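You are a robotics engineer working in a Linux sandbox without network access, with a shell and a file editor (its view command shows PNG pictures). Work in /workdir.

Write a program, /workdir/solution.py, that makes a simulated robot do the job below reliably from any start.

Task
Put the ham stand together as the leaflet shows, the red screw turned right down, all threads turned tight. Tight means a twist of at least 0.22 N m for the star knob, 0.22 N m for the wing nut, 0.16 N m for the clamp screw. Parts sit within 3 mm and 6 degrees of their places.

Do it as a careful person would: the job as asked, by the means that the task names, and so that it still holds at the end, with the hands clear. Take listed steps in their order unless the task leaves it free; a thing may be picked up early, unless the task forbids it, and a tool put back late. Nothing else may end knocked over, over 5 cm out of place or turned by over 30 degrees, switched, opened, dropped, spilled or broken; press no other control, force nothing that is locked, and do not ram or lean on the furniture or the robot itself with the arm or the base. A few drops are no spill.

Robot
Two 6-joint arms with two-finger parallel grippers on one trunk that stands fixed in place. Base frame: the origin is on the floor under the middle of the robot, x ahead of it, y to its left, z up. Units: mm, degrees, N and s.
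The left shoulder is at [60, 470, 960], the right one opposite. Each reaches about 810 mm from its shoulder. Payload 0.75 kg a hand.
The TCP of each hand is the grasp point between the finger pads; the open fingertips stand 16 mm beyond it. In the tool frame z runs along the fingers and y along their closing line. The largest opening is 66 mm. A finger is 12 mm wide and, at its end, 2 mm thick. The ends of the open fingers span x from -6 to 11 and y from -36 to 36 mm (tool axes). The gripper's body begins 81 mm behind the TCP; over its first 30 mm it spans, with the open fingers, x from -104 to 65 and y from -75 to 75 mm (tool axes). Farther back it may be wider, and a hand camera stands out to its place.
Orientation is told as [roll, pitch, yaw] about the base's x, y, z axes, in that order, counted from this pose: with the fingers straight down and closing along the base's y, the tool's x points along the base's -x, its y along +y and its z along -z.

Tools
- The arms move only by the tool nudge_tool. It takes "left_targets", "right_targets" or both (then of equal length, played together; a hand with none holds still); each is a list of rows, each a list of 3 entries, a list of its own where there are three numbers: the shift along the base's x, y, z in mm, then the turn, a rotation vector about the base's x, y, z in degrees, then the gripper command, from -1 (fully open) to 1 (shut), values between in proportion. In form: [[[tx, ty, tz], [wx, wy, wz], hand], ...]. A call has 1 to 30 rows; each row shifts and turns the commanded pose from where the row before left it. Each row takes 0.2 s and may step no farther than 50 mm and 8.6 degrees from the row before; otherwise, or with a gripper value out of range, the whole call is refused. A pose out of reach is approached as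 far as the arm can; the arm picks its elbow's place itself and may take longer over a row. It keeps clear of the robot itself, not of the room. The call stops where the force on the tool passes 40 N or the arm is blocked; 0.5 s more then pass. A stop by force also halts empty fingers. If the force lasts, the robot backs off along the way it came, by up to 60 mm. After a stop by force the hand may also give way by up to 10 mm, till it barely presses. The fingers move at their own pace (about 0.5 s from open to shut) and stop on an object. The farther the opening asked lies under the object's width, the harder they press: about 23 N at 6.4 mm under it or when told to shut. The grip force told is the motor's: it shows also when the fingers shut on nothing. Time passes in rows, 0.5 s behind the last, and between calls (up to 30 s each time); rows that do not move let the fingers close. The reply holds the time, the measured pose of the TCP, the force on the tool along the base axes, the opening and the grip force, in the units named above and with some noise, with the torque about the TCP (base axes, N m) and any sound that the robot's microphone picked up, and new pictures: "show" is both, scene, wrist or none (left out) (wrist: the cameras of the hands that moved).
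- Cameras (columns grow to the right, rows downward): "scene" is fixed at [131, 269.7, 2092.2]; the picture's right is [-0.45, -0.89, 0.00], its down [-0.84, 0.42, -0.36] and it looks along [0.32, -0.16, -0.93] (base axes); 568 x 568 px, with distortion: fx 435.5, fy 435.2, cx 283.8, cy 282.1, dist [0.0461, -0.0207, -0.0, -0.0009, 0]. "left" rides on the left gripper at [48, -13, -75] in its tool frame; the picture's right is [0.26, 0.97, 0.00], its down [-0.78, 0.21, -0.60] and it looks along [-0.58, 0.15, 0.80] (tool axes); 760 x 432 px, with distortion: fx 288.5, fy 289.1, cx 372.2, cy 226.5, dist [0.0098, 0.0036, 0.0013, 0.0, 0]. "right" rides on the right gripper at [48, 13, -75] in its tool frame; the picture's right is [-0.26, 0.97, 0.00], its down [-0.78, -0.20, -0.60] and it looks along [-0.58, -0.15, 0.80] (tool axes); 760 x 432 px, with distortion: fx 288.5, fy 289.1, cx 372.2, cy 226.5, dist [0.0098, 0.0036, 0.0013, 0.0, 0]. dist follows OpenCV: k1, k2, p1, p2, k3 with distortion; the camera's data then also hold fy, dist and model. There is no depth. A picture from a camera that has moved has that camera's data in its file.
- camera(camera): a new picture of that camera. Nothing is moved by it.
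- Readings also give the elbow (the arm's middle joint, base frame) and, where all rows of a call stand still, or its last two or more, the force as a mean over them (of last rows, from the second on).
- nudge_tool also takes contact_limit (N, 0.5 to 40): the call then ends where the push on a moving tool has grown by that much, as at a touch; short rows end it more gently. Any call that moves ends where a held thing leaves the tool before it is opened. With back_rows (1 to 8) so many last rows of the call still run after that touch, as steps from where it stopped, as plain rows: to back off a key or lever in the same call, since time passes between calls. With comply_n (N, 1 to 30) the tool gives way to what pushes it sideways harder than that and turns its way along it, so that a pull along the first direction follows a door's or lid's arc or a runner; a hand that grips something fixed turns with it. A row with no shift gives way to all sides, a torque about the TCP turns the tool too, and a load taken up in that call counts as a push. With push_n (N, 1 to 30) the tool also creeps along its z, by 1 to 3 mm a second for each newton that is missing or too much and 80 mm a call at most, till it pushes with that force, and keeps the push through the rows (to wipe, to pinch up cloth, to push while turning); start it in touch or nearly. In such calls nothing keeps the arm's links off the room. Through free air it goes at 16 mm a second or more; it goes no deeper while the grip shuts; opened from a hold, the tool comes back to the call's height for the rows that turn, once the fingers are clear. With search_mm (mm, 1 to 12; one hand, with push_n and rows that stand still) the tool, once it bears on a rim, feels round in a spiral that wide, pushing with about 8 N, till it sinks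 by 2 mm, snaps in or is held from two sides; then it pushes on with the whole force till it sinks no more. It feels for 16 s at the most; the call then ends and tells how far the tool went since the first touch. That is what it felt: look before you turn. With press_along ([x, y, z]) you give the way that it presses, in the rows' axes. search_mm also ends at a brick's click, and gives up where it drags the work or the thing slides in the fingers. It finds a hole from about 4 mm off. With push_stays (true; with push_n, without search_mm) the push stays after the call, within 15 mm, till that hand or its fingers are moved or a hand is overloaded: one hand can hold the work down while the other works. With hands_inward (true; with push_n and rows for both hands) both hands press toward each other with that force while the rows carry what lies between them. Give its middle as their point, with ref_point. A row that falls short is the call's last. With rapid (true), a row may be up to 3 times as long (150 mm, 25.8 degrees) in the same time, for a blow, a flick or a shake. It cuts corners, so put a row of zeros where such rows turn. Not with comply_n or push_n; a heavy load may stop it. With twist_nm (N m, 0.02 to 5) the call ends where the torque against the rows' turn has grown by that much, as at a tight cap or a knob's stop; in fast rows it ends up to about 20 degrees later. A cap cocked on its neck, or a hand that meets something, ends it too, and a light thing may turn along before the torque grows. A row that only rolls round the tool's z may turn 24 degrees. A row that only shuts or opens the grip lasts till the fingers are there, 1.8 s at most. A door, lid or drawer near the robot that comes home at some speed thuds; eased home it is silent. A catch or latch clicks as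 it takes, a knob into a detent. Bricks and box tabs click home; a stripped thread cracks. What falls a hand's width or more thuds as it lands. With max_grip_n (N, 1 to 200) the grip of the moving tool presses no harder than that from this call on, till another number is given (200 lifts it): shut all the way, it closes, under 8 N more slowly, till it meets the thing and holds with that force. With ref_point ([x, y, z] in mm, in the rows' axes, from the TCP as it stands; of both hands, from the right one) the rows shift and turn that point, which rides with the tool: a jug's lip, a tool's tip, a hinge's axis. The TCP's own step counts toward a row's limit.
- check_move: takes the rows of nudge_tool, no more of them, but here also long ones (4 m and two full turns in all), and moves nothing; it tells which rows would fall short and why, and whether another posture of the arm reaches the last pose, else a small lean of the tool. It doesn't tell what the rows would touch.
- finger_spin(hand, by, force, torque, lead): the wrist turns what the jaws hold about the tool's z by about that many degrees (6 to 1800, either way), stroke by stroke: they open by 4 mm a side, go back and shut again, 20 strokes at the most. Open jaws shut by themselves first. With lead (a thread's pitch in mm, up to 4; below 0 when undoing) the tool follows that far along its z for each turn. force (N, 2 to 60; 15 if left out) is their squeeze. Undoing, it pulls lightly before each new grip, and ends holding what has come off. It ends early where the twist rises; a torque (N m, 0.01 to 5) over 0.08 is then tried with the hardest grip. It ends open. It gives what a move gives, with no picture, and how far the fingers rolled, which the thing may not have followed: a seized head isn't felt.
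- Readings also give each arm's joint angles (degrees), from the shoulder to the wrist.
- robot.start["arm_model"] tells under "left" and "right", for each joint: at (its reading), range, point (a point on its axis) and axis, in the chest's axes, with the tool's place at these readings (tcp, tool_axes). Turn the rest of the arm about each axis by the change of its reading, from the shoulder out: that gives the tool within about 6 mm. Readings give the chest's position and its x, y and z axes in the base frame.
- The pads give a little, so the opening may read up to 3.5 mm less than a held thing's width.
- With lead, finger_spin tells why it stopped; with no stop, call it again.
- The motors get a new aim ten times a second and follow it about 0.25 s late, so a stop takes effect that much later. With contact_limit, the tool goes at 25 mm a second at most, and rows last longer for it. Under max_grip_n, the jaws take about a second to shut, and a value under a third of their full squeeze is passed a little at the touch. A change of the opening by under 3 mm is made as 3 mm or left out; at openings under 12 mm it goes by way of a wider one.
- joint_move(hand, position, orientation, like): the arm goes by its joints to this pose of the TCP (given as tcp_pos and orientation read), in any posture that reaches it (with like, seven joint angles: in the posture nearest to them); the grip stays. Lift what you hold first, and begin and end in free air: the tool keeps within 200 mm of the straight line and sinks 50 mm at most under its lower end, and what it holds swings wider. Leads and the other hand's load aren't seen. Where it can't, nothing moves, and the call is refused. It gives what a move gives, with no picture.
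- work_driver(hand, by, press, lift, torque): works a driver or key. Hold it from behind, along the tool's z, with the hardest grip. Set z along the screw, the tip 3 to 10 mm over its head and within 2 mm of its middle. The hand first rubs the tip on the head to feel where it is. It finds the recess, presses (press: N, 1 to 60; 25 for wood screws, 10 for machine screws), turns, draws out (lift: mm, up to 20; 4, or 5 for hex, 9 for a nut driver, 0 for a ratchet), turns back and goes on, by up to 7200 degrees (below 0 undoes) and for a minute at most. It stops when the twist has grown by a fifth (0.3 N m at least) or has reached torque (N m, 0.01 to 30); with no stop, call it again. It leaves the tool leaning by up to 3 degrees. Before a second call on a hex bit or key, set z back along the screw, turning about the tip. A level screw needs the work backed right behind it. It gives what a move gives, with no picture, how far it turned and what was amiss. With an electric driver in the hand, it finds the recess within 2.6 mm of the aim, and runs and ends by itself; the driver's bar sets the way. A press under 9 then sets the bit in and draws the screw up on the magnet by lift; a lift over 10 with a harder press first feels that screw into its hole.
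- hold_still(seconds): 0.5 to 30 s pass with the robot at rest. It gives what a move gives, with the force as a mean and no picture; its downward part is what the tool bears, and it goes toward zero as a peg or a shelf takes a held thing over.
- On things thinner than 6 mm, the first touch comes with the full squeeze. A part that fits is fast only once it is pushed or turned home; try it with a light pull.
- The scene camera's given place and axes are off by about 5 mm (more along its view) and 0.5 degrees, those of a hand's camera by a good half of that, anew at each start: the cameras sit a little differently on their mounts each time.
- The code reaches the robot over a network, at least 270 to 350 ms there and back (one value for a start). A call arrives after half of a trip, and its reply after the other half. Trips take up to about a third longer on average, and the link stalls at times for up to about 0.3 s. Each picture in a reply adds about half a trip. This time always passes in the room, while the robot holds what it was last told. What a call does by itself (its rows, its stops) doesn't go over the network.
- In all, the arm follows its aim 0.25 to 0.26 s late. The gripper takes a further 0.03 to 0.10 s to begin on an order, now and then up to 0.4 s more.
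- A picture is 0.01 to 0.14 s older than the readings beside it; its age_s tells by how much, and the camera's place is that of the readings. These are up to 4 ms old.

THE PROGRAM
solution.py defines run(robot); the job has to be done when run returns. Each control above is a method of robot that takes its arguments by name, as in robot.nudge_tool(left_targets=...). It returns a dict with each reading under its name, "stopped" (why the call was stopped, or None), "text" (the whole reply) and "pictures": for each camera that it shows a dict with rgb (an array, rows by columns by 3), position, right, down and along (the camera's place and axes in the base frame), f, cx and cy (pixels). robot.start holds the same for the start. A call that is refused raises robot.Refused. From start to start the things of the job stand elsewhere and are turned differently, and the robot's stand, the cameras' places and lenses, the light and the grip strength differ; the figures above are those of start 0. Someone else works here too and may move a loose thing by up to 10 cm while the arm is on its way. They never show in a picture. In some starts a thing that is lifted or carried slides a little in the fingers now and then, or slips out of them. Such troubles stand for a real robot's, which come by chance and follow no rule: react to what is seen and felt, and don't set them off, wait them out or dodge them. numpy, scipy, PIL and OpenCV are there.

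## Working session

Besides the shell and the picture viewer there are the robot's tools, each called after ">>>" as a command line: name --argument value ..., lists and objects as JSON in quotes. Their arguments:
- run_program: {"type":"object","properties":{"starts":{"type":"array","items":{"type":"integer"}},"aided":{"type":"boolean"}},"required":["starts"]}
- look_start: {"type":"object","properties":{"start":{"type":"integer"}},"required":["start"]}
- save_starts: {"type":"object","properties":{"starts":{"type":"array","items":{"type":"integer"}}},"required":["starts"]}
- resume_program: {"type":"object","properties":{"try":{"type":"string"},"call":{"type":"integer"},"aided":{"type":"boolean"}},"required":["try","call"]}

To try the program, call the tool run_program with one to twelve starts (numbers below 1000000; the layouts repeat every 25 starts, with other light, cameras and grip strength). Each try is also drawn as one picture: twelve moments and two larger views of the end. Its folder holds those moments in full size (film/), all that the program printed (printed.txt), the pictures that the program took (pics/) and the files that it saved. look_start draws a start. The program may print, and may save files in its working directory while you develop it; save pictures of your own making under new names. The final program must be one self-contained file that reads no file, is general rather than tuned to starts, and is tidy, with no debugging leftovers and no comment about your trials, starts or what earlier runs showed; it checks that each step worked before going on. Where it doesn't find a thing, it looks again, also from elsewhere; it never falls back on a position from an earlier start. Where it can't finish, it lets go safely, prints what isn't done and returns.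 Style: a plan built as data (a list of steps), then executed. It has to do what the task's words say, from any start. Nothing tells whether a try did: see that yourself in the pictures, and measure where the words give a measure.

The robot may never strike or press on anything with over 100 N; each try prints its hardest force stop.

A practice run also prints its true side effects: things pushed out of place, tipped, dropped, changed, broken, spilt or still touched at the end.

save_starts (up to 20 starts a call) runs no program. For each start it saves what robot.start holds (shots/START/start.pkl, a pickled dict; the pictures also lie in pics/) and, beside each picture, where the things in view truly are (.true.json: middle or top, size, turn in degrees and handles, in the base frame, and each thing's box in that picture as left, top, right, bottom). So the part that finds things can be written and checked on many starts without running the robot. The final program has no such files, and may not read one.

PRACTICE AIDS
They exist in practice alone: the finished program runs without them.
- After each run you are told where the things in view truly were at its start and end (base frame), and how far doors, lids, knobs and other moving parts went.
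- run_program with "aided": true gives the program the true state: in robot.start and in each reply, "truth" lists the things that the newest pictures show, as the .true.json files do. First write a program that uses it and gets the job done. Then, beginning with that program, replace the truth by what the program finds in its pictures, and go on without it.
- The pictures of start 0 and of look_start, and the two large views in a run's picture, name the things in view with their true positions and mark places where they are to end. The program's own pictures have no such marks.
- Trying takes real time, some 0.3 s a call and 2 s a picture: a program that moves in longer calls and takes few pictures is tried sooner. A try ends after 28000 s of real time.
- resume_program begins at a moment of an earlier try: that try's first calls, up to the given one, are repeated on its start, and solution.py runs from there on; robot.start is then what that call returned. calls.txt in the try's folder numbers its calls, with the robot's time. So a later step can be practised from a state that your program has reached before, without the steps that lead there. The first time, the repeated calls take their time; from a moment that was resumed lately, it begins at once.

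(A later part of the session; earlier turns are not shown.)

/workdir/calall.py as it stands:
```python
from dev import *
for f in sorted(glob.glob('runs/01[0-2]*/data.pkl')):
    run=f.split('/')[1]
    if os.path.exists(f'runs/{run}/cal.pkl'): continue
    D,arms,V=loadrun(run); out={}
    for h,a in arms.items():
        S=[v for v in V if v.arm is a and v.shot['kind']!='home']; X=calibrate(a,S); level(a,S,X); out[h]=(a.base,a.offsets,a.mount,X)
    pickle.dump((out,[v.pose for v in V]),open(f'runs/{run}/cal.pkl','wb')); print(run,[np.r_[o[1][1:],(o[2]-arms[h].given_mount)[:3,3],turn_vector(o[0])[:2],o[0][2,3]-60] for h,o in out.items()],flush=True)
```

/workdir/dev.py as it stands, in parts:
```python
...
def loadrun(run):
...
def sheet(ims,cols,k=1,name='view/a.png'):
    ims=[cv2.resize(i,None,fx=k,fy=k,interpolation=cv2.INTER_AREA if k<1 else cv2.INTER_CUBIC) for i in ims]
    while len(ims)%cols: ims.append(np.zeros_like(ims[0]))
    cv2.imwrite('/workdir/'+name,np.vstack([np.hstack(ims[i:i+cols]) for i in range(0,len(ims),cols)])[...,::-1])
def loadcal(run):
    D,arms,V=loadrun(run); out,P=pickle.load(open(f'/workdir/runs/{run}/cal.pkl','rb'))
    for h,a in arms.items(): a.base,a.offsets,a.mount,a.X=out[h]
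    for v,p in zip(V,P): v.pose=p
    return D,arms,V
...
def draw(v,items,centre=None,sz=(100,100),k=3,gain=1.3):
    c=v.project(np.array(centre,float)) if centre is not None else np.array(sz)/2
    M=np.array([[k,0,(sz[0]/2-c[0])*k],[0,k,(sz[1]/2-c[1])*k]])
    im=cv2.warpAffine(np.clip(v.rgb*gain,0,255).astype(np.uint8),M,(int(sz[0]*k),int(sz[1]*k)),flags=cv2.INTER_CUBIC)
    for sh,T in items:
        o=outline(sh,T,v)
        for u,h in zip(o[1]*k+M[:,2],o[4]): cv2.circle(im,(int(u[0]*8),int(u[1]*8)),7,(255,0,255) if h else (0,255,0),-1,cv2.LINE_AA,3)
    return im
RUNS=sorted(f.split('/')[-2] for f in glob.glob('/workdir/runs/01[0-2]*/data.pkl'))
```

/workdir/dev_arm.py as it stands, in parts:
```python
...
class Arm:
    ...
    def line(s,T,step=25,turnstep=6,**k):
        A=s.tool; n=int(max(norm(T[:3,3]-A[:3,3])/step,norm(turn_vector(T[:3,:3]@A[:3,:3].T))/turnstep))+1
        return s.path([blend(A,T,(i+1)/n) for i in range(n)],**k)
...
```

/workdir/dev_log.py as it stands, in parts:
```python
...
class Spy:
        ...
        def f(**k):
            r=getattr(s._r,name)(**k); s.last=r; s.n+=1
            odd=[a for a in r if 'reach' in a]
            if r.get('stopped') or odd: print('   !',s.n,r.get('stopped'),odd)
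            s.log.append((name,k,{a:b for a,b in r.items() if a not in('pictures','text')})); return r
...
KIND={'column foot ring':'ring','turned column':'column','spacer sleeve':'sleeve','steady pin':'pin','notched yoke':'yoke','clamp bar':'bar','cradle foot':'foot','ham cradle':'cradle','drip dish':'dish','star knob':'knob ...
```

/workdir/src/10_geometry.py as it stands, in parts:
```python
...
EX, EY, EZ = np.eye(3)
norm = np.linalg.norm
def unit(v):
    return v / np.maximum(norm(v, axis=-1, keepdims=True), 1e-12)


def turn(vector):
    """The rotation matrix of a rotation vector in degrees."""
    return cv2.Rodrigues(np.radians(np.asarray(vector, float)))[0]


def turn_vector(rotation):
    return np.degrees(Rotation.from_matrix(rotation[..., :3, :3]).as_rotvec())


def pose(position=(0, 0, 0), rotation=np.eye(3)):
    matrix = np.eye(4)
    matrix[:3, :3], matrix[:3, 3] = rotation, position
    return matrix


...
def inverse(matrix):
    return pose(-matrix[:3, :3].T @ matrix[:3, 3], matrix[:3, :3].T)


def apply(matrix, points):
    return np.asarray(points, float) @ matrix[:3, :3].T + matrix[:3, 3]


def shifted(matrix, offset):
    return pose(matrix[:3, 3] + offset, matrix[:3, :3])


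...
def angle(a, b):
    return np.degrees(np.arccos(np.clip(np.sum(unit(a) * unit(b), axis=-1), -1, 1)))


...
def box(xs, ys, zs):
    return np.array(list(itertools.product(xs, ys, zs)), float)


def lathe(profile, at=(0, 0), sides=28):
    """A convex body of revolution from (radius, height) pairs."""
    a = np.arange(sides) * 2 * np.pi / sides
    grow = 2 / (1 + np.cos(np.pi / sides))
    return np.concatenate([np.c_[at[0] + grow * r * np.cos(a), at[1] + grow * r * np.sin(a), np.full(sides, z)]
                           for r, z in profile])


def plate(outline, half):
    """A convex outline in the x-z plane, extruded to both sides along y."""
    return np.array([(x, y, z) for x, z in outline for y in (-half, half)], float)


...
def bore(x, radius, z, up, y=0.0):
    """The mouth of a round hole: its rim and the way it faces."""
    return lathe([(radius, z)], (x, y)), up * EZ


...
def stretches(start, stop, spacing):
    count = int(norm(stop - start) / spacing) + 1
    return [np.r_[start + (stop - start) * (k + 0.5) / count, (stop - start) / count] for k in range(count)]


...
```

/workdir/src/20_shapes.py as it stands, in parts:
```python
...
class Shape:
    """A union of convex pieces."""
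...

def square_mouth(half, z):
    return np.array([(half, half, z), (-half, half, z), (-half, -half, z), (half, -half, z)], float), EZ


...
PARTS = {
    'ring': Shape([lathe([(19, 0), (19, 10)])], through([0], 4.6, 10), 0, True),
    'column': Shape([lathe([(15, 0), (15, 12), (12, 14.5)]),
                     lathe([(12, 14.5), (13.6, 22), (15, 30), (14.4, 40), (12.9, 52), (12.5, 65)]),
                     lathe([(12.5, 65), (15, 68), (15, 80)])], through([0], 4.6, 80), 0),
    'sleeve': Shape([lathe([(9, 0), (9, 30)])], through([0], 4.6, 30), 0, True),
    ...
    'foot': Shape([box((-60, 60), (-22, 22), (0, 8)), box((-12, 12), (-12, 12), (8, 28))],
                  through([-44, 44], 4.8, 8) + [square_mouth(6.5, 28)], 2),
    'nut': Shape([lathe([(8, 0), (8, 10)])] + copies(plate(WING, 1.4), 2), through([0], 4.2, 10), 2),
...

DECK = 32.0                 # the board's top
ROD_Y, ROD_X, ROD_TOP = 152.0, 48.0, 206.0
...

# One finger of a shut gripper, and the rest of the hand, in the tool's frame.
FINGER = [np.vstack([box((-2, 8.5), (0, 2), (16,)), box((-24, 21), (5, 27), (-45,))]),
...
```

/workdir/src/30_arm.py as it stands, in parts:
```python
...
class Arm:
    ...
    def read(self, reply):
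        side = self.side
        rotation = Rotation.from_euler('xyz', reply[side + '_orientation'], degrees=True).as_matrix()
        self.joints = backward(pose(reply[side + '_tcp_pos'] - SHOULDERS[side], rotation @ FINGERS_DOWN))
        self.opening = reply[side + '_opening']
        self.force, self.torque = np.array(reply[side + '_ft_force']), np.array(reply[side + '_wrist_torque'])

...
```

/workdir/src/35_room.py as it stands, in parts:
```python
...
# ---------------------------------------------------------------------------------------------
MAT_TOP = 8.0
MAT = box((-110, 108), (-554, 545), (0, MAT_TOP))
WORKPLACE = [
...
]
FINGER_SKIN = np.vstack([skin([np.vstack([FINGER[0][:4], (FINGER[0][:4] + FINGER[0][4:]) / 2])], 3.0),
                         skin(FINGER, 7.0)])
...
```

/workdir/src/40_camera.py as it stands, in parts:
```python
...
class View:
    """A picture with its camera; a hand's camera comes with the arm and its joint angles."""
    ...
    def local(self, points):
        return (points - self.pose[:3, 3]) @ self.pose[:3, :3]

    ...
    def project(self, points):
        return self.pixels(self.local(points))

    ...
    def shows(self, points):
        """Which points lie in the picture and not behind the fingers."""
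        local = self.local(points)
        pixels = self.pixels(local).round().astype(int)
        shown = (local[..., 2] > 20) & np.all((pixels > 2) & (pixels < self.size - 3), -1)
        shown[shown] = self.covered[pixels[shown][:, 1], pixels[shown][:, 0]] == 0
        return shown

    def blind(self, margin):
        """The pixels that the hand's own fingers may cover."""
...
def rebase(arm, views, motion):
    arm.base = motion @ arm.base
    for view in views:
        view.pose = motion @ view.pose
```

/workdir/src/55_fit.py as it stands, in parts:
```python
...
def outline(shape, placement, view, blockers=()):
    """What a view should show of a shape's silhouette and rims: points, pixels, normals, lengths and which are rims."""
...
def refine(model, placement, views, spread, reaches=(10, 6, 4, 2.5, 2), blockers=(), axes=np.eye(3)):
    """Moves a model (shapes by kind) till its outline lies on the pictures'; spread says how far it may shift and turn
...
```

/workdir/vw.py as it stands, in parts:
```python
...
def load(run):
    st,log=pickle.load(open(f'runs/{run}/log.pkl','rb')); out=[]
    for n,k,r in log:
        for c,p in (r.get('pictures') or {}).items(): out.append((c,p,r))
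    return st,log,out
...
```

View /workdir/view/a.png

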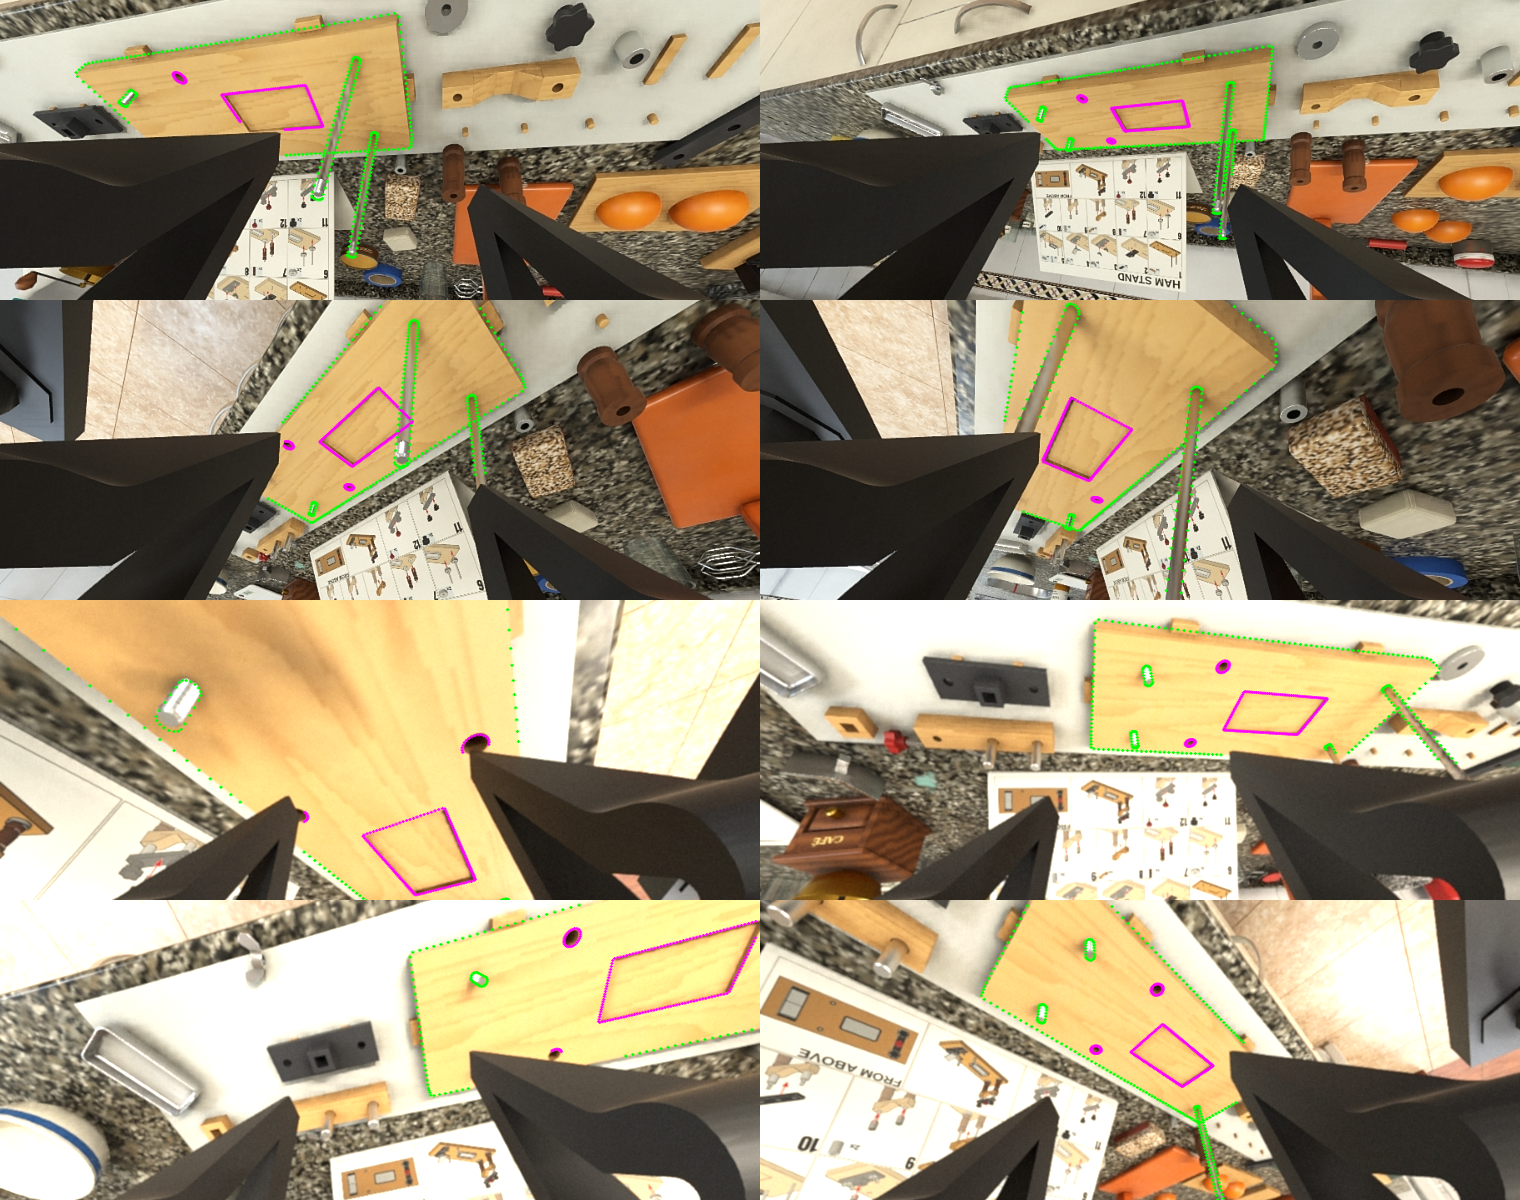

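```bash
cd /workdir; cat > t.py <<'E'
from dev import *
View.border=grad_border
dot=lambda p:[box((-.01,.01),(-.01,.01),(-.01,.01))+p-[0,0,5]]
def rectm(hx,y0,y1,z): return (np.array([(hx,y1,z),(-hx,y1,z),(-hx,y0,z),(hx,y0,z)],float),EZ)
slab=Shape([box((-75,75),(-200,200),(8,33))],[bore(x,6.6,33,1,-62) for x in(-55,55)]+[rectm(29,-23.5,89.5,33)])
posts=Shape([lathe([(4,33),(4,top)],(s*x,y),16) for s in(-1,1) for x,y,top in((48,155,206),(44,-145,53))])
def seg(a,b):
    s=Shape(dot((np.array(a)+b)/2)); a=np.array(a,float); b=np.array(b,float); o=unit(np.cross(b-a,EZ))
    s.__dict__['rims']=np.array([np.r_[r,o,EZ] for r in stretches(a,b,4)]); return s
F={}
for s in(-1,1):
    F['rodlow%d'%s]=(Shape([lathe([(4,50),(4,100)],(s*48,155),24)]),[3,3,.001])
    F['rodtop%d'%s]=(Shape([lathe([(4,160),(4,206)],(s*48,155),24)]),[3,3,3])
    F['stud%d'%s]=(Shape([lathe([(4,20),(4,53)],(s*44,-145),24)]),[3,3,3])
    F['hole%d'%s]=(Shape(dot(np.array([s*55,-62,33])),[bore(s*55,6.6,33,1,-62)]),[3,3,3])
    F['side%d'%s]=(seg((s*75,-190,33),(s*75,190,33)),[3,.001,3]); F['end%d'%s]=(seg((-70,s*200,33),(70,s*200,33)),[.001,3,3])
    F['recx%d'%s]=(seg((s*29,-20,33),(s*29,85,33)),[3,.001,.001]); F['recy%d'%s]=(seg((-26,33+s*56.5,33),(26,33+s*56.5,33)),[.001,3,.001])
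for k in F:
    if k[:3] in('rod','stu'):
        e=F[k][0].edges; F[k][0].__dict__['edges']=e[e[:,2]>{'rodl':51,'rodt':161,'stud':36}[k[:4]]][:] if k[:4]!='rodl' else e[(e[:,2]>51)&(e[:,2]<99)]
R={k:[] for k in F}; Z=[]
for run in RUNS[:12]:
    D,arms,V=loadcal(run)
    for h,a in arms.items():
        S=[v for v in V if v.arm is a and v.shot['kind']!='home' and v.shows(np.array([[0,150,30.],[0,0,30],[0,-150,30]])).any()]
        T,sh,C=refine({'board':slab,'post':posts},pose([0,-3,0]),S,[10,10,2,.3,.3,2],(24,16,12,8,6,4,3,2,2)); Z.append(T[2,3])
        for k,(sh,sp) in F.items():
            if h=='right' and k[:3]=='rod' or h=='left' and k[:3]=='stu': continue
            U,q,C=refine({'x':sh},T,S,sp+[.001]*3,(3,2,2),[(posts,T)] if k[:3] not in('rod','stu') else []); R[k].append((inverse(T)@U)[:3,3])
print(np.median(Z),np.std(Z))
for k in R: print(k,np.median(R[k],0),np.std(R[k],0))
E
python t.py; tail -n 3 calall.log | cut -c1-50
```

```text
011_start32 [array([ 0.01, -0.16,  1.09, -1.74, -0
011_start33 [array([ 0.12, -0.28, -0.61,  3.58,  1
011_start34 [array([-0.18, -0.01, -0.49,  0.05,  1Traceback (most recent call last):
  File "/workdir/t.py", line 23, in <module>
    D,arms,V=loadcal(run)
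             ~~~~~~~^^^^^
  File "/workdir/dev.py", line 19, in loadcal
    D,arms,V=loadrun(run); out,P=pickle.load(open(f'/workdir/runs/{run}/cal.pkl','rb'))
                                             ~~~~^^^^^^^^^^^^^^^^^^^^^^^^^^^^^^^^^^^^^
FileNotFoundError: [Errno 2] No such file or directory: '/workdir/runs/011_start35/cal.pkl'
```

```bash
cd /workdir; pgrep -af calall; sed -i 's/RUNS\[:12\]/RUNS[:10]/' t.py; python t.py
```

```text
0.08418836108364326 0.3303251818843134
rodlow-1 [-0.09  0.14  0.  ] [0.11 0.11 0.  ]
rodtop-1 [-0.04  0.1  -1.35] [0.1 0.1 0.6]
stud-1 [-0.25 -0.33  0.02] [0.34 0.35 1.31]
hole-1 [-0.11 -0.15 -0.56] [0.35 0.56 0.85]
side-1 [-0.28  0.   -0.4 ] [0.19 0.   0.51]
end-1 [-0.   -0.01  0.04] [0.01 0.98 0.86]
recx-1 [-0.23  0.   -0.  ] [0.16 0.   0.  ]
recy-1 [0.   2.09 0.  ] [0.02 0.84 0.  ]
rodlow1 [-0.2   0.09  0.  ] [0.11 0.1  0.  ]
rodtop1 [ 0.02  0.01 -1.25] [0.21 0.28 0.64]
stud1 [-0.12 -0.25 -0.27] [0.29 0.48 0.77]
hole1 [ 0.23 -0.14 -0.35] [0.38 0.34 0.56]
side1 [-0.36  0.    0.32] [0.69 0.01 0.85]
end1 [-0.   -0.02 -0.15] [0.   0.37 0.31]
recx1 [-0.12  0.   -0.  ] [0.27 0.   0.  ]
recy1 [0.   1.23 0.  ] [0.01 0.77 0.  ]
```

```bash
cd /workdir; python - <<'E'
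p='src/20_shapes.py'; s=open(p).read()
a=s.index('DECK = 32.0'); b=s.index('# One finger')
s=s[:a]+'''MAT_TOP, DECK = 8.0, 33.0
ROD_Y, ROD_X, ROD_TOP = 155.0, 48.0, 205.5
STUD_Y, STUD_X, STUD_TOP = -145.0, 44.0, 53.0
PIN_Y, PIN_X = -62.0, 55.0
RECESS_Y = 34.8
BOARD = Shape([box((-75, 75), (-200, 200), (MAT_TOP, DECK))],
              [bore(x, 6.6, DECK, 1, PIN_Y) for x in (-PIN_X, PIN_X)] + [square_mouth(29, 56, DECK, RECESS_Y)])
RODS, STUDS = ([lathe([(4, DECK), (4, top - 0.8), (3.2, top)], (side * x, y), 20) for side in (-1, 1)]
               for x, y, top in ((ROD_X, ROD_Y, ROD_TOP), (STUD_X, STUD_Y, STUD_TOP)))
POSTS = Shape(RODS + STUDS)

'''+s[b:]
s=s.replace('''def square_mouth(half, z):
    return np.array([(half, half, z), (-half, half, z), (-half, -half, z), (half, -half, z)], float), EZ''','''def square_mouth(half_x, half_y, z, y=0.0):
    return np.array([(1, 1, 0), (-1, 1, 0), (-1, -1, 0), (1, -1, 0)]) * (half_x, half_y, 0) + (0.0, y, z), EZ''').replace('square_mouth(6.5, 28)','square_mouth(6.5, 6.5, 28)')
open(p,'w').write(s)
p='src/35_room.py'; s=open(p).read(); s=s.replace("MAT_TOP = 8.0\n",""); open(p,'w').write(s)
E
cat > align.py <<'E'
from dev import *
View.border=grad_border
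for run in RUNS:
    D,arms,V=loadcal(run); out={}
    for h,a in arms.items():
        S=[v for v in V if v.arm is a and v.shot['kind']!='home' and v.shows(np.array([[0,150,30.],[0,0,30],[0,-150,30]])).any()]
        best=None
        for dx,dy in ((0,0),(-6,0),(0,7),(0,-7),(-6,7)):
            T,sh,C=refine({'board':BOARD,'post':POSTS},pose([dx,dy-3,0]),S,[10,10,.5,.1,.1,2],(24,16,12,8,6,4,3,2,2))
            if best is None or sh>best[1]: best=T,sh
            if sh>.78: break
        rebase(a,[v for v in V if v.arm is a],inverse(best[0])); out[h]=(a.base,a.offsets,a.mount,None); print(run,h,best[0][:3,3],round(best[1],2),end=' | ')
    S=[v for v in V if v.arm is None]
    for v in S: v.pose=shifted(v.pose,[0,3,0])
    pickle.dump((out,[v.pose for v in V]),open(f'runs/{run}/cal2.pkl','wb')); print()
E
cat >> dev.py <<'E'
def loadal(run):
    D,arms,V=loadrun(run); out,P=pickle.load(open(f'/workdir/runs/{run}/cal2.pkl','rb')); D['W']=D['W']+[0,-3,0]
    for h,a in arms.items(): a.base,a.offsets,a.mount,a.X=out[h]
    for v,p in zip(V,P): v.pose=p
    return D,arms,V
E
while pgrep -f calall.py >/dev/null; do sleep 3; done; python align.py
```

```text
010_start26 left [ 0.56 -1.76 -0.08] 0.83 | 010_start26 right [-5.34  5.47  0.13] 0.79 | 
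010_start38 left [-4.62 -7.45 -0.53] 0.82 | 010_start38 right [-5.02  2.02 -0.25] 0.78 | 
011_start25 left [-0.5  -4.86  0.03] 0.77 | 011_start25 right [-5.03  0.15 -0.25] 0.79 | 
011_start27 left [ 1.67 -2.58 -0.01] 0.8 | 011_start27 right [-6.36  0.98 -0.14] 0.8 | 
011_start28 left [ 1.61 -8.67 -0.07] 0.8 | 011_start28 right [-16.04   6.13  -0.07] 0.73 | 
011_start29 left [-6.56 -7.63  0.13] 0.77 | 011_start29 right [-3.06 -8.86 -0.27] 0.82 | 
011_start30 left [-14.73 -11.8   -0.24] 0.76 | 011_start30 right [-0.57 -3.12  0.22] 0.7 | 
011_start31 left [3.53 2.71 0.07] 0.77 | 011_start31 right [-8.42  7.36 -0.13] 0.82 | 
011_start32 left [ 9.18  0.39 -0.09] 0.85 | 011_start32 right [-10.39   1.55  -0.4 ] 0.77 | 
011_start33 left [-10.36  -5.61  -0.4 ] 0.77 | 011_start33 right [-0.52 -2.11 -0.18] 0.76 | 
011_start34 left [-0.94 -4.44 -0.17] 0.82 | 011_start34 right [  6.66 -10.09  -0.1 ] 0.8 | 
011_start35 left [-0.11  6.84 -0.13] 0.82 | 011_start35 right [-24.2    4.36  -0.14] 0.72 | 
011_start36 left [-2.23 -9.48  0.04] 0.74 | 011_start36 right [-6.62  1.24  0.07] 0.77 | 
011_start37 left [-5.77 -8.25  0.03] 0.82 | 011_start37 right [ 3.5  -1.77 -0.1 ] 0.81 | 
012_start39 left [ 6.39  7.67 -0.39] 0.84 | 012_start39 right [14.74 -9.86 -0.4 ] 0.8 | 
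012_start40 left [-4.28 -4.03 -0.59] 0.81 | 012_start40 right [-3.33 -2.82 -0.29] 0.76 | 
012_start41 left [ 1.3  -2.58 -0.35] 0.8 | 012_start41 right [  7.72 -12.78  -0.18] 0.81 | 
012_start42 left [ 2.22 -7.55 -0.15] 0.83 | 012_start42 right [  0.71 -10.99  -0.09] 0.75 | 
012_start43 left [ 9.99  7.   -0.06] 0.8 | 012_start43 right [-6.18  2.22 -0.43] 0.78 | 
012_start44 left [-9.7  -7.37 -0.27] 0.83 | 012_start44 right [-6.    3.04 -0.25] 0.76 | 
012_start45 left [-12.98  -7.82  -0.21] 0.79 | 012_start45 right [ 3.74 -5.22 -0.26] 0.78 | 
012_start46 left [ 4.4   2.22 -0.38] 0.81 | 012_start46 right [-8.85 -0.42  0.35] 0.73 | 
012_start47 left [ 3.88 -0.73 -0.55] 0.8 | 012_start47 right [  4.73 -10.44   0.14] 0.76 | 
012_start48 left [-2.01 -8.55 -0.04] 0.75 | 012_start48 right [  3.6  -10.49  -0.48] 0.82 | 
012_start49 left [-0.7   2.96 -0.57] 0.82 | 012_start49 right [11.66 -9.71  0.05] 0.78 | 
```

```bash
cd /workdir; cat > ortho.py <<'E'
from dev import *
k=1.0; xs=np.arange(330,-140,-1/k); ys=np.arange(800,-800,-1/k); Y,X=np.meshgrid(ys,xs)
ZS=(0,16,33); acc={z:[] for z in ZS}
for run in RUNS[::2]:
    D,arms,V=loadal(run)
    for z in ZS:
        P=np.dstack([X,Y,np.full(X.shape,z)]).astype('f'); best=np.zeros(X.shape); im=np.zeros(X.shape+(3,),np.uint8)
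        for v in V:
            if not v.arm or v.shot['kind']!='survey': continue
            p=P[::8,::8].astype(float); d=v.pose[:3,3]-p; q=(d[...,2]/norm(d,axis=-1)); uv=v.project(p).astype('f'); ok=(v.local(p)[...,2]>60).astype('f')
            M=np.array([[8.,0,0],[0,8,0]]); up=lambda a:cv2.warpAffine(a.astype('f'),M,X.shape[::-1],borderMode=cv2.BORDER_REPLICATE)
            uv=up(uv); q=up(q)*(up(ok)>.99)*cv2.remap(1-v.blind(3),uv,None,cv2.INTER_NEAREST)
            m=q>best; best[m]=q[m]; w=cv2.remap(v.rgb,uv,None,cv2.INTER_LINEAR); im[m]=w[m]
        acc[z].append(im)
out=[np.median(acc[z],0).astype(np.uint8) for z in ZS]; pickle.dump(out,open('ortho.pkl','wb'))
o=np.vstack(out); ov=o.copy()
for j in range(3):
    for x in range(-100,330,50): cv2.line(ov,(0,330-x+470*j),(1600,330-x+470*j),(0,255,255),1); cv2.putText(o,str(x),(0,330-x+470*j),0,.4,(255,0,255))
for y in range(-750,800,50): cv2.line(ov,(800-y,0),(800-y,1410),(0,255,255),1); cv2.putText(o,str(y),(790-y,480),0,.4,(255,0,255))
sheet([cv2.addWeighted(o,1.1,ov,.2,0)],1)
E
rm -f view/*.png; python ortho.py
```

```text
(no output)
```

View /workdir/view/a.png

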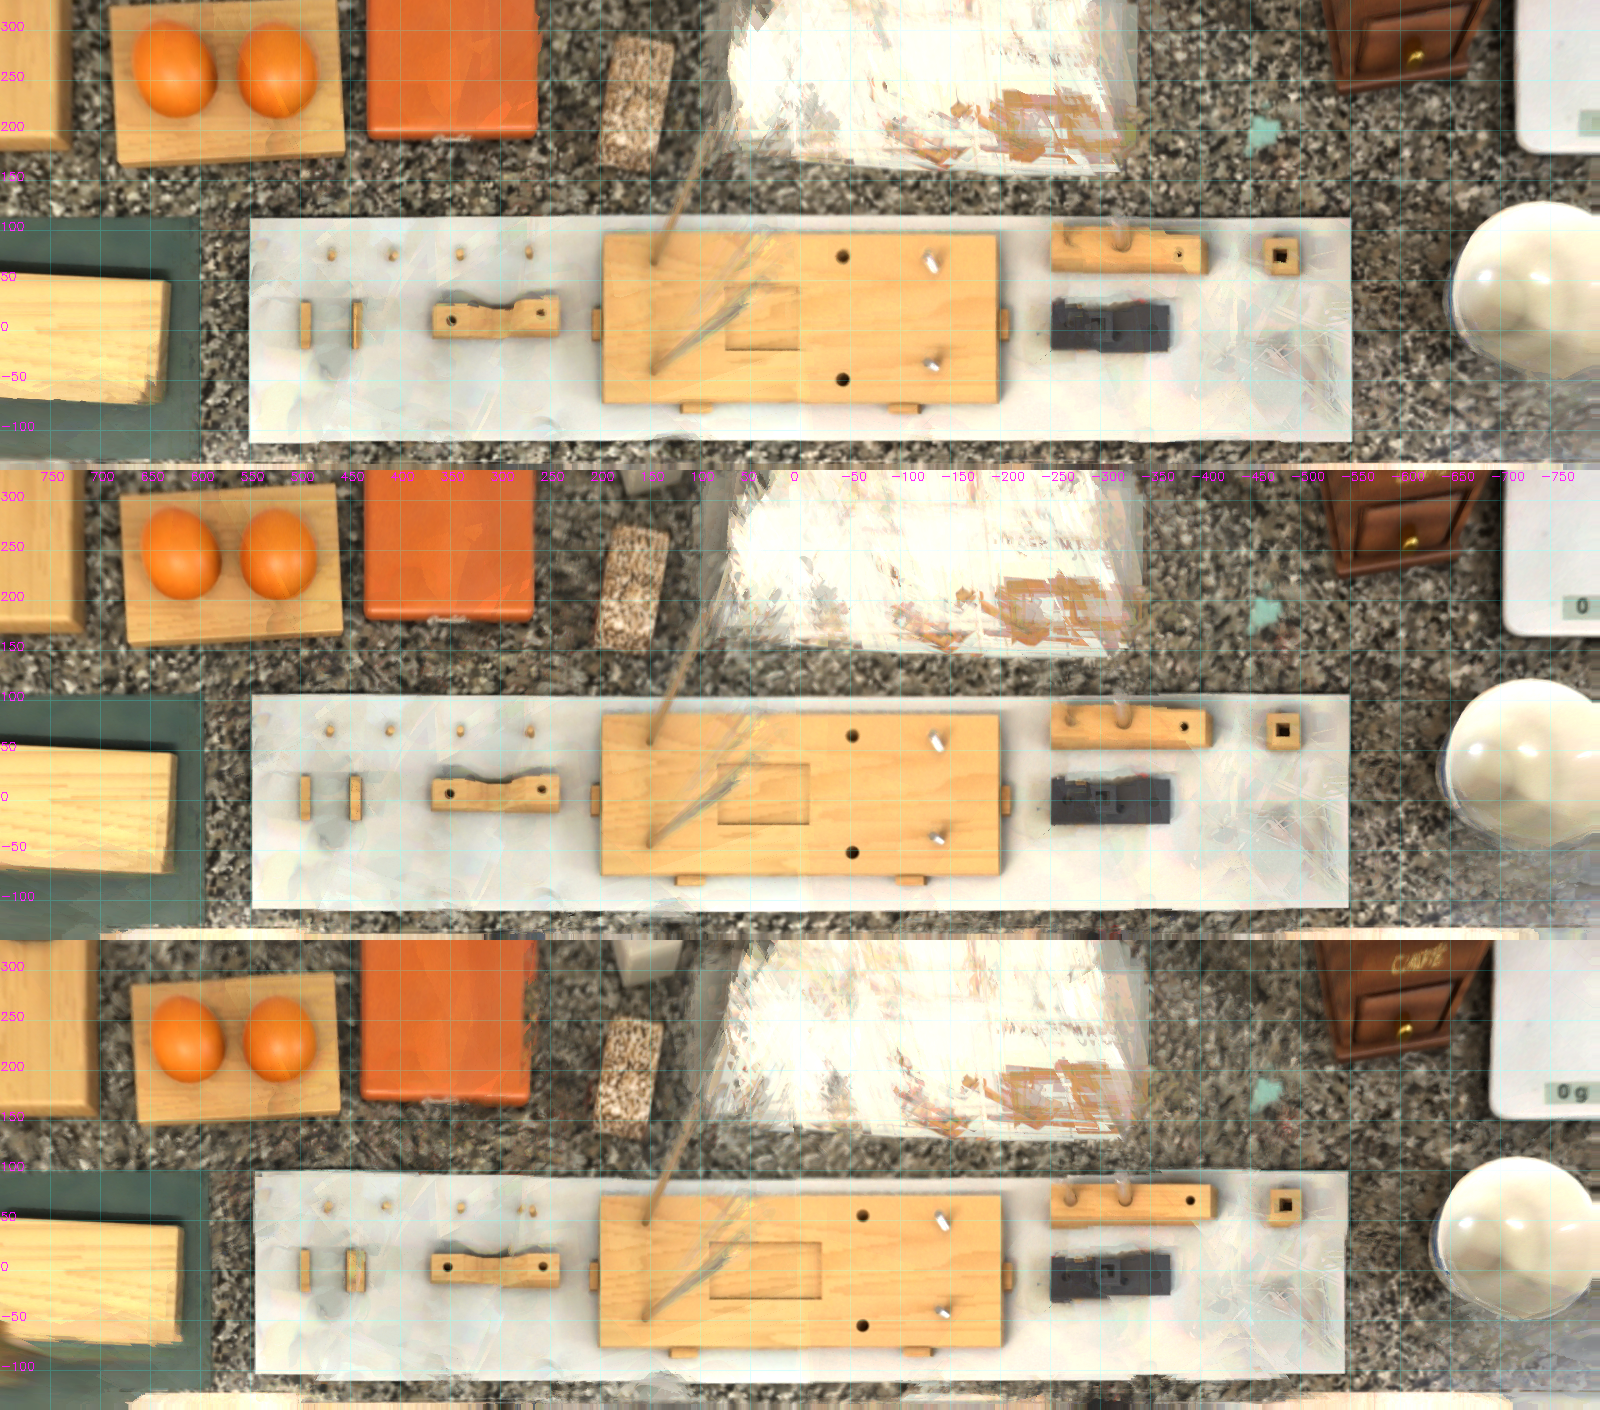

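```bash
cd /workdir; python - <<'E'
p='src/35_room.py'; s=open(p).read()
a=s.index('MAT = box'); b=s.index('FINGER_SKIN')
s=s[:a]+'''MAT = box((-110, 110), (-550, 550), (0, MAT_TOP))
WORKPLACE = [box((-134, 460), (-880, 880), (-30, 0)), MAT]
FITTINGS = ([lathe([(4.5, 0), (4.5, 19)], (70, y)) for y in (270, 340, 410, 470)]
            + [box((-22, 25), (y - 5, y + 5), (0, 16)) for y in (495, 445, -285, -335)]
            + [box((53, 87), (-414, -251), (0, 33)), box((54, 86), (-501, -469), (0, 25))]
            + [box((-86, -75), (y - 15, y + 15), (0, 25)) for y in (-115, 115)] + [box((-15, 15), (-211, 211), (0, 25))])
CLUTTER = [box((285, 460), (-880, 880), (0, 330)), box((-130, 110), (600, 880), (0, 4)), box((-80, 60), (615, 880), (0, 35)),
           box((155, 330), (454, 690), (0, 16)), box((198, 330), (480, 660), (0, 55)), box((186, 330), (260, 434), (0, 16)),
           box((155, 262), (133, 206), (0, 33)), box((222, 330), (-680, -515), (0, 200)), box((160, 330), (-880, -685), (0, 25)),
           lathe([(72, 0), (72, 73)], (27, -690))]
'''+s[b:]
open(p,'w').write(s)
E
cat > t.py <<'E'
from dev import *
import collections
for run in RUNS:
    D=pickle.load(open(f'runs/{run}/data.pkl','rb')); c=collections.Counter(KIND[t['name']] for t in D['things'] if t['name'] in KIND)
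    want=dict(ring=2,column=2,sleeve=2,yoke=1,bar=1,knob=2,screw=1,foot=1,nut=2,cradle=1,dish=1,pin=2)
    print(run[4:],D['layout'],{k:c[k] for k in want if c[k]!=want[k]},end='; ')
print()
for t in D['things']: print(t)
E
python t.py | cut -c1-1500
```

```text
start26 1 {}; start38 13 {'yoke': 2, 'screw': 0, 'nut': 1}; start25 0 {}; start27 2 {}; start28 3 {}; start29 4 {}; start30 5 {}; start31 6 {}; start32 7 {}; start33 8 {'screw': 0}; start34 9 {'screw': 0}; start35 10 {}; start36 11 {'knob': 3, 'screw': 0, 'nut': 1}; start37 12 {}; start39 14 {}; start40 15 {}; start41 16 {}; start42 17 {}; start43 18 {}; start44 19 {'screw': 0}; start45 20 {}; start46 21 {'screw': 0}; start47 22 {'screw': 0}; start48 23 {}; start49 24 {}; 
{'name': 'column foot ring', 'centre': [402.0, 386.0, 913.0], 'size': [38.0, 38.0, 10.0], 'yaw': -168.0, 'tilt': 0, 'foot_top_z': [908.0, 918.0]}
{'name': 'turned column', 'centre': [329.0, 596.0, 948.0], 'size': [29.0, 29.0, 80.0], 'yaw': 109.0, 'tilt': 0, 'foot_top_z': [908.0, 988.0]}
{'name': 'spacer sleeve', 'centre': [379.0, 680.0, 915.0], 'size': [18.0, 18.0, 30.0], 'yaw': -4.0, 'tilt': 0, 'foot_top_z': [900.0, 930.0]}
{'name': 'steady pin', 'centre': [493.0, -170.0, 946.0], 'size': [12.0, 12.0, 60.0], 'yaw': -90.0, 'tilt': 0, 'foot_top_z': [916.0, 976.0]}
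{'name': 'column foot ring', 'centre': [384.0, 556.0, 913.0], 'size': [38.0, 38.0, 10.0], 'yaw': -178.0, 'tilt': 0, 'foot_top_z': [908.0, 918.0]}
{'name': 'turned column', 'centre': [497.0, 477.0, 948.0], 'size': [29.0, 29.0, 80.0], 'yaw': 20.0, 'tilt': 0, 'foot_top_z': [908.0, 988.0]}
{'name': 'spacer sleeve', 'centre': [417.0, 462.0, 923.0], 'size': [18.0, 18.0, 30.0], 'yaw': 130.0, 'tilt': 0, 'foot_top_z': [908.0, 938.0]}
{'name': 'steady pin', 'centre': [493.0, -225.0, 946.0], 'size': [12.0, 12.0, 60.0], 'yaw': -90.0, 'tilt': 0, 'foot_top_z': [916.0, 976.0]}
{'name': 'notched yoke', 'centre': [575.0, 405.0, 914.0], 'size': [128.0, 26.0, 28.0], 'yaw': 82.0, 'tilt': 0, 'foot_top_z': [900.0, 928.0]}
{'name': 'clamp bar', 'centre': [462.0, 582.0, 918.0], 'size': [128.0, 26.0, 12.0], 'yaw': -97.0, 'tilt': 20, 'foot_top_z': [908.0, 928.0]}
{'name': 'cradle foot', 'centre': [409.0, -200.0, 929.0], 'size': [120.0, 44.0, 28.0], 'yaw': -76.0, 'tilt': 0, 'foot_top_z': [915.0, 943.0]}
{'name': 'ham cradle', 'centre': [515.0, -396.0, 936.0], 'size': [100.0, 38.0, 56.0], 'yaw': 9.0, 'tilt': 0, 'foot_top_z': [908.0, 963.0]}
{'name': 'drip dish', 'centre': [482.0, -475.0, 914.0], 'size': [110.0, 56.0, 18.0], 'yaw': -5.0, 'tilt': 8, 'foot_top_z': [900.0, 927.0]}
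{'name': 'star knob', 'centre': [527.0, 667.0, 913.0], 'size': [34.0, 29.0, 27.0], 'yaw': 156.0, 'tilt': 0, 'foot_top_z': [900.0, 927.0]}
{'name': 'wing nut', 'centre': [396.0, -316.0, 916.0], 'size': [40.0, 16.0, 20.0], 'yaw': 29.0, 'tilt': 90, 'foot_top_z': [908.0, 924.0]}
{'name': 'star knob', 'centre': [565.0, 570.0, 913.0], 'size': [34.0, 29.0, 27.0], 'yaw': -138.0, 'tilt': 0, 'foot_top_z': [900.0, 927.0]}
{'name': 'wing nut', 'centre': [307.0, -237.0, 908.0], 'size': [40.0, 16.0, 20.0], 'yaw': 121.0, 'tilt': 90, 'foot_top_z': [894.0, 921.0]}
{'name': 'clamp screw', 'centre': [504.0, -337.0, 921.0], 'size': [30.0, 26.0, 43.0], 'yaw': -15.0, 'tilt': 90, 'foot_top_z': [908.0, 934.0]}
{'name': 'bowl', 'centre': [450.0, -590.0, 935.0], 'size': [140.0, 140.0, 71.0], 'yaw': -90.0, 'tilt': 0, 'foot_top_z': [900.0, 971.0]}
{'name': 'orange half', 'centre': [665.0, 622.0, 931.0], 'size': [78.0, 78.0, 38.0], 'yaw': -50.0, 'tilt': 0, 'foot_top_z': [912.0, 950.0]}
{'name': 'small drawer front', 'centre': [413.0, 857.0, 912.0], 'size': [200.0, 120.0, 18.0], 'yaw': -93.0, 'tilt': 0, 'foot_top_z': [903.0, 921.0]}
{'name': 'ham stand base', 'centre': [423.0, 100.0, 1007.0], 'size': [400.0, 150.0, 198.0], 'yaw': -90.0, 'tilt': 0, 'foot_top_z': [908.0, 1106.0]}
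```

```bash
cd /workdir; cat >> dev.py <<'E'
def truth_poses(t,W):
    sh=PARTS[KIND[t['name']]]; c=np.array(t['centre'])-W; sz=np.array(t['size']); H=t['foot_top_z'][1]-t['foot_top_z'][0]
    if t['tilt']==0: Rs=[turn([0,0,t['yaw']])]
    else:
        a=np.radians(np.arange(0,360,1.)); tl=np.radians(t['tilt']); up=np.c_[np.sin(tl)*np.cos(a),np.sin(tl)*np.sin(a),np.cos(tl)+0*a]
        Rs=[]; ok=abs(abs(up)@sz-H); good=np.nonzero(ok<max(1.2,ok.min()+.3))[0]; keep=[]
        for i in sorted(good,key=lambda i:ok[i]):
            if all(angle(up[i],up[j])>5 for j in keep): keep.append(i)
        for u in up[keep]: Rs.append(Rotation.from_euler('xyz',[np.arctan2(u[1],u[2]),-np.arcsin(u[0]),np.radians(t['yaw'])]).as_matrix())
    return [pose(c-R@sh.middle,R) for R in Rs]
E
cat > lab1.py <<'E'
from dev import *
View.border=grad_border
ims=[]
for run in RUNS:
    D,arms,V=loadal(run); W=D['W']; out=[]; T0=[t for t in D['things'] if t['name'] in KIND]
    for t in T0:
        k=KIND[t['name']]; sh=PARTS[k]; c=np.array(t['centre'])-W
        seen=[i for i,v in enumerate(V) if any(u['name']==t['name'] and norm(np.subtract(u['centre'],t['centre']))<3 for u in v.shot['truth'] or [])]
        side='left' if c[1]>0 else 'right'
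        S=[v for v in V if v.arm and v.arm.side==side and v.shot['kind']!='home' and v.shows(c[None])[0]]; S.sort(key=lambda v:norm(v.pose[:3,3]-c)); S=S[:7]
        res=[]
        for T in truth_poses(t,W):
            U,q,_=refine({k:sh},T,S,[.5,.5,.5]+([.01,.01,.7] if t['tilt']==0 else [1.5]*3),(4,2.5,2)); 
            e=0
            for v in S:
                o=outline(sh,U,v)
                if len(o[0]):
                    n=o[2]; f=lambda d:cv2.remap(v.soft,(o[1]+n*d)[None].astype('f'),None,cv2.INTER_LINEAR)[0]
                    e+=np.average(np.minimum(norm(f(1)-f(-1),axis=1),.25),weights=o[3])
            res.append((e/max(len(S),1)*q,q,U,T))
        e,q,U,T=max(res,key=lambda r:r[0]); out.append(dict(kind=k,pose=U,truth=t,seen=seen,q=q,d=apply(U,sh.middle)-c))
        if t['tilt'] and S: 
            im=draw(S[0],[(sh,U)],c,(2.3*sh.radius*288/norm(S[0].pose[:3,3]-c),)*2,100/(2.3*sh.radius*288/norm(S[0].pose[:3,3]-c))+1e-6); im=cv2.resize(im,(100,100)); cv2.putText(im,f'{run[-2:]}.{len(out)-1}',(0,10),0,.4,(255,255,0)); ims.append((k,im))
    pickle.dump(out,open(f'runs/{run}/parts1.pkl','wb'))
    print(run[-2:],*[np.median([o['d'] for o in out if s*o['pose'][1,3]>0],0).round(1) for s in(1,-1)],end='; ')
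ims.sort(key=lambda a:a[0]); sheet([a[1] for a in ims],15)
E
rm -f view/*.png; time python lab1.py
```

```text
26 [-0.   0.1  0.1] [ 0.  -0.  -0.2]; 38 [-0.3  0.   0.3] [ 0.2 -0.3 -0.3]; 25 [-0.1  0.4 -0.1] [-0.2 -0.  -0.4]; 27 [-0.3  0.2 -0.4] [ 0.  -0.1 -0.1]; 28 [ 0.  -0.  -0.2] [-0.1 -0.3  0.1]; 29 [-0.1  0.1 -0.1] [-0.1 -0.3 -0.1]; 30 [-0.2  0.  -0. ] [ 0.2 -0.4 -0.6]; 31 [-0.2  0.1 -0.1] [-0.1 -0.3 -0.2]; 32 [-0.2  0.1 -0. ] [-0.7 -0.5  0.8]; 33 [-0.3  0.4  0.2] [-0.1 -0.2  0.1]; 34 [-0.3  0.   0.1] [ 0.1 -0.  -0.1]; 35 [-0.3  0.3  0.4] [-0.2 -0.5 -0.1]; 36 [-0.4  0.2  0.1] [ 0.  -0.2 -0.5]; 37 [-0. -0.  0.] [-0.2 -0.5  0.1]; 39 [-0.   0.1  0.5] [-0.  -0.4  0.1]; 40 [0.  0.1 0.2] [-0.2 -0.2  0.1]; 41 [-0.4 -0.2  0.1] [-0.4 -0.3 -0. ]; 42 [-0.1 -0.   0.2] [ 0.2 -0.2 -0.3]; 43 [-0.3  0.3  0.3] [-0.1 -0.2  0. ]; 44 [-0.1  0.2  0.2] [ 0.1 -0.  -0. ]; 45 [-0.4  0.1  0.6] [ 0.5 -0.3 -0.1]; 46 [-0.3  0.2  0.4] [-0.1 -1.1  0.1]; 47 [-0.3  0.3  0.6] [ 0.  -0.3 -0.1]; 48 [-0.5  0.   0.2] [ 0.  -0.3  0. ]; 49 [ 0.1 -0.1  0.5] [ 0.1  0.  -0.2]; 
real	0m32.523s
user	0m32.306s
sys	0m0.328s
```

View /workdir/view/a.png

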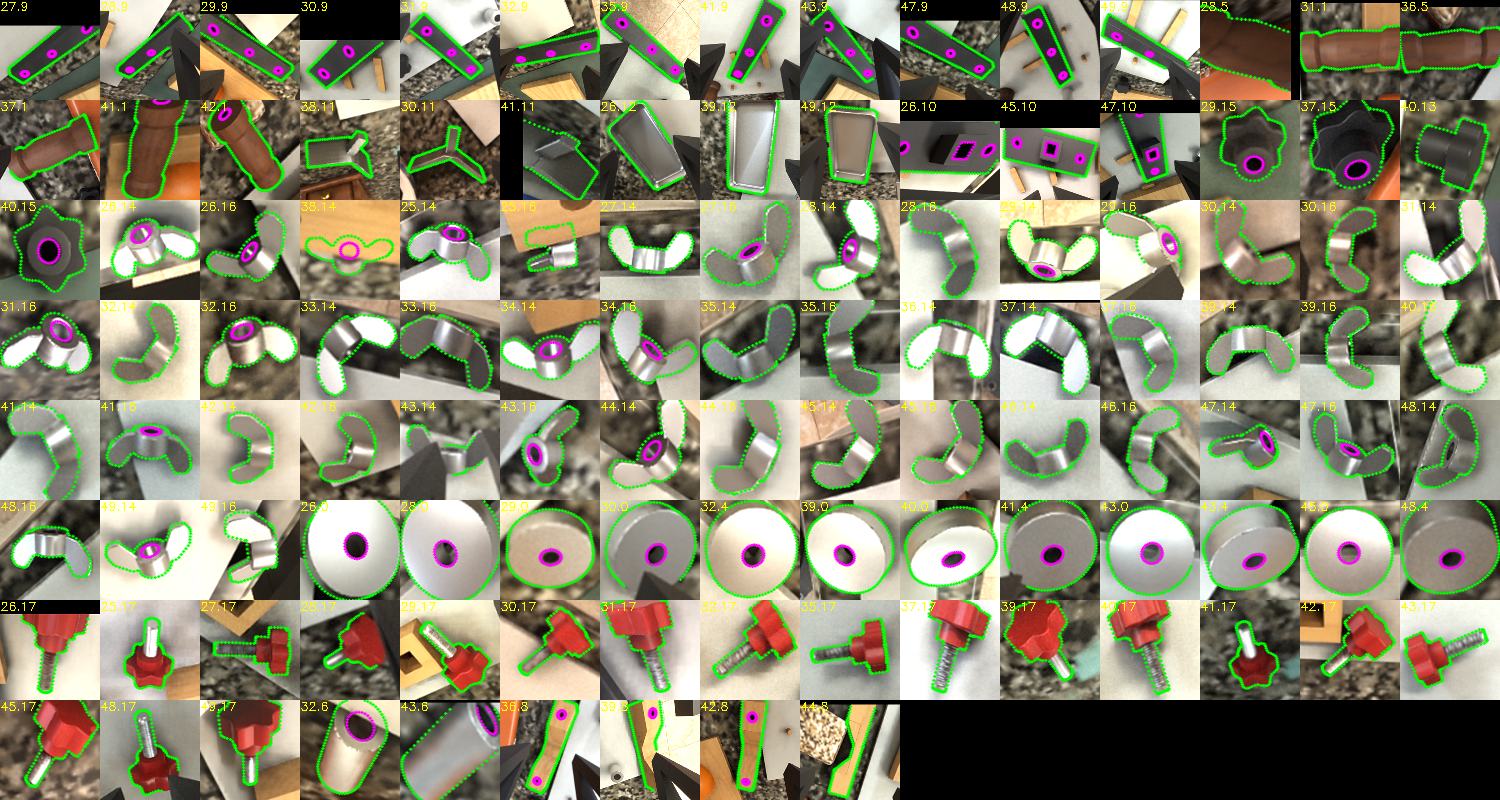

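```bash
cd /workdir; cat >> src/20_shapes.py <<'E'
E
python - <<'E'
p='/workdir/src/20_shapes.py'; s=open(p).read()
s=s.replace("POSTS = Shape(RODS + STUDS)\n","""POSTS = Shape(RODS + STUDS)
LEAFLET = Shape([plate([(-96.5, 0), (-95.5, 0), (0, 265), (-1, 265)], 210)])     # its printed face
LEAFLET_STAND = plate([(-98, 0), (98, 0), (0, 268)], 212)
""")
open(p,'w').write(s)
E
cat > lab2.py <<'E'
from dev import *
View.border=grad_border
ims=[]
for run in RUNS:
    D,arms,V=loadal(run); W=D['W']
    S=[v for v in V if v.arm and v.shot['kind']=='survey' and v.shows(np.array([[160,60,10.],[160,-330,10],[250,60,260],[250,-330,260]])).sum()>=1]
    L=[t for t in D['things'] if 'leaf' in t['name']]
    best=max((refine({'leaflet':LEAFLET},pose([252,y,0],turn([0,0,a])),S,[15,30,.01,.01,.01,6],(30,20,12,8,5,3,2)) for y in(-110,-135,-160) for a in(-5,0,5)),key=lambda r:r[1])
    T=best[0]; T2,q2,_=refine({'leaflet':LEAFLET},T,S,[3,3,3,.01,3,1],(5,3,2))
    print(run[-2:],T[:2,3].round(0),turn_vector(T)[2].round(1),round(best[1],2),turn_vector(T2)[1].round(1),round(q2,2),end='; ')
    v=V[1]; P=pickle.load(open(f'runs/{run}/parts1.pkl','rb'))
    model={'board':BOARD,'mat':Shape([MAT]),'leaf':Shape([apply(T2,LEAFLET.pieces[0])])}
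    U,q,_=max((refine(model,pose([x,y,0]),[v],[15,15,8,.3,.3,.7],(6,4,3,2,1.5,1.5)) for x in(-10,0,10) for y in(-10,0,10)),key=lambda r:r[1]); v.pose=inverse(U)@v.pose
    pickle.dump((T2,v.pose),open(f'runs/{run}/leaf.pkl','wb'))
    if len(ims)<6: ims+=[draw(v,[(m,np.eye(4)) for m in model.values()],(0,0,0),(380,250),1.3,1)[:320,:490]]
    if run in RUNS[6:12]: S.sort(key=lambda v:-outline(LEAFLET,T,v)[3].sum()); ims+=[cv2.resize(draw(S[0],[(LEAFLET,T2)],None,(760,432),1,1),(490,320))]
sheet(ims,3)
E
rm -f view/*.png; time python lab2.py
```

```text
26 [ 278. -119.] 1.2 0.6 0.0 0.61; 38 [ 255. -147.] 2.6 0.59 1.2 0.59; 25 [ 250. -127.] -0.6 0.59 0.0 0.59; 27 [ 261. -144.] 7.3 0.61 -0.1 0.62; 28 [ 252. -117.] -0.6 0.56 1.5 0.57; 29 [ 254. -105.] -2.4 0.53 0.8 0.53; 30 [ 239. -105.] -2.6 0.57 1.5 0.59; 31 [ 262. -118.] -8.7 0.61 1.1 0.65; 32 [ 230. -128.] -0.1 0.57 1.5 0.59; 33 [ 248. -200.] -5.3 0.54 1.4 0.57; 34 [ 277. -110.] 2.6 0.59 0.7 0.59; 35 [ 252. -203.] -8.4 0.61 1.1 0.63; 36 [ 260. -193.] -3.2 0.61 0.8 0.63; 37 [ 261. -157.] 7.1 0.6 0.5 0.61; 39 [ 287. -114.] 0.4 0.62 1.0 0.62; 40 [ 236. -157.] 1.7 0.6 0.7 0.62; 41 [ 251. -198.] -6.5 0.57 1.2 0.59; 42 [ 277. -125.] -4.1 0.61 0.3 0.62; 43 [ 251. -173.] -5.0 0.59 1.2 0.61; 44 [ 267. -142.] -6.7 0.63 1.0 0.66; 45 [ 249. -107.] -4.7 0.58 1.4 0.6; 46 [ 285. -139.] 1.5 0.6 0.7 0.6; 47 [ 276. -148.] -2.6 0.61 0.3 0.61; 48 [ 277. -146.] 3.6 0.6 0.3 0.6; 49 [ 256. -195.] -0.2 0.59 0.5 0.6; 
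real	1m11.151s
user	1m10.998s
sys	0m0.280s
```

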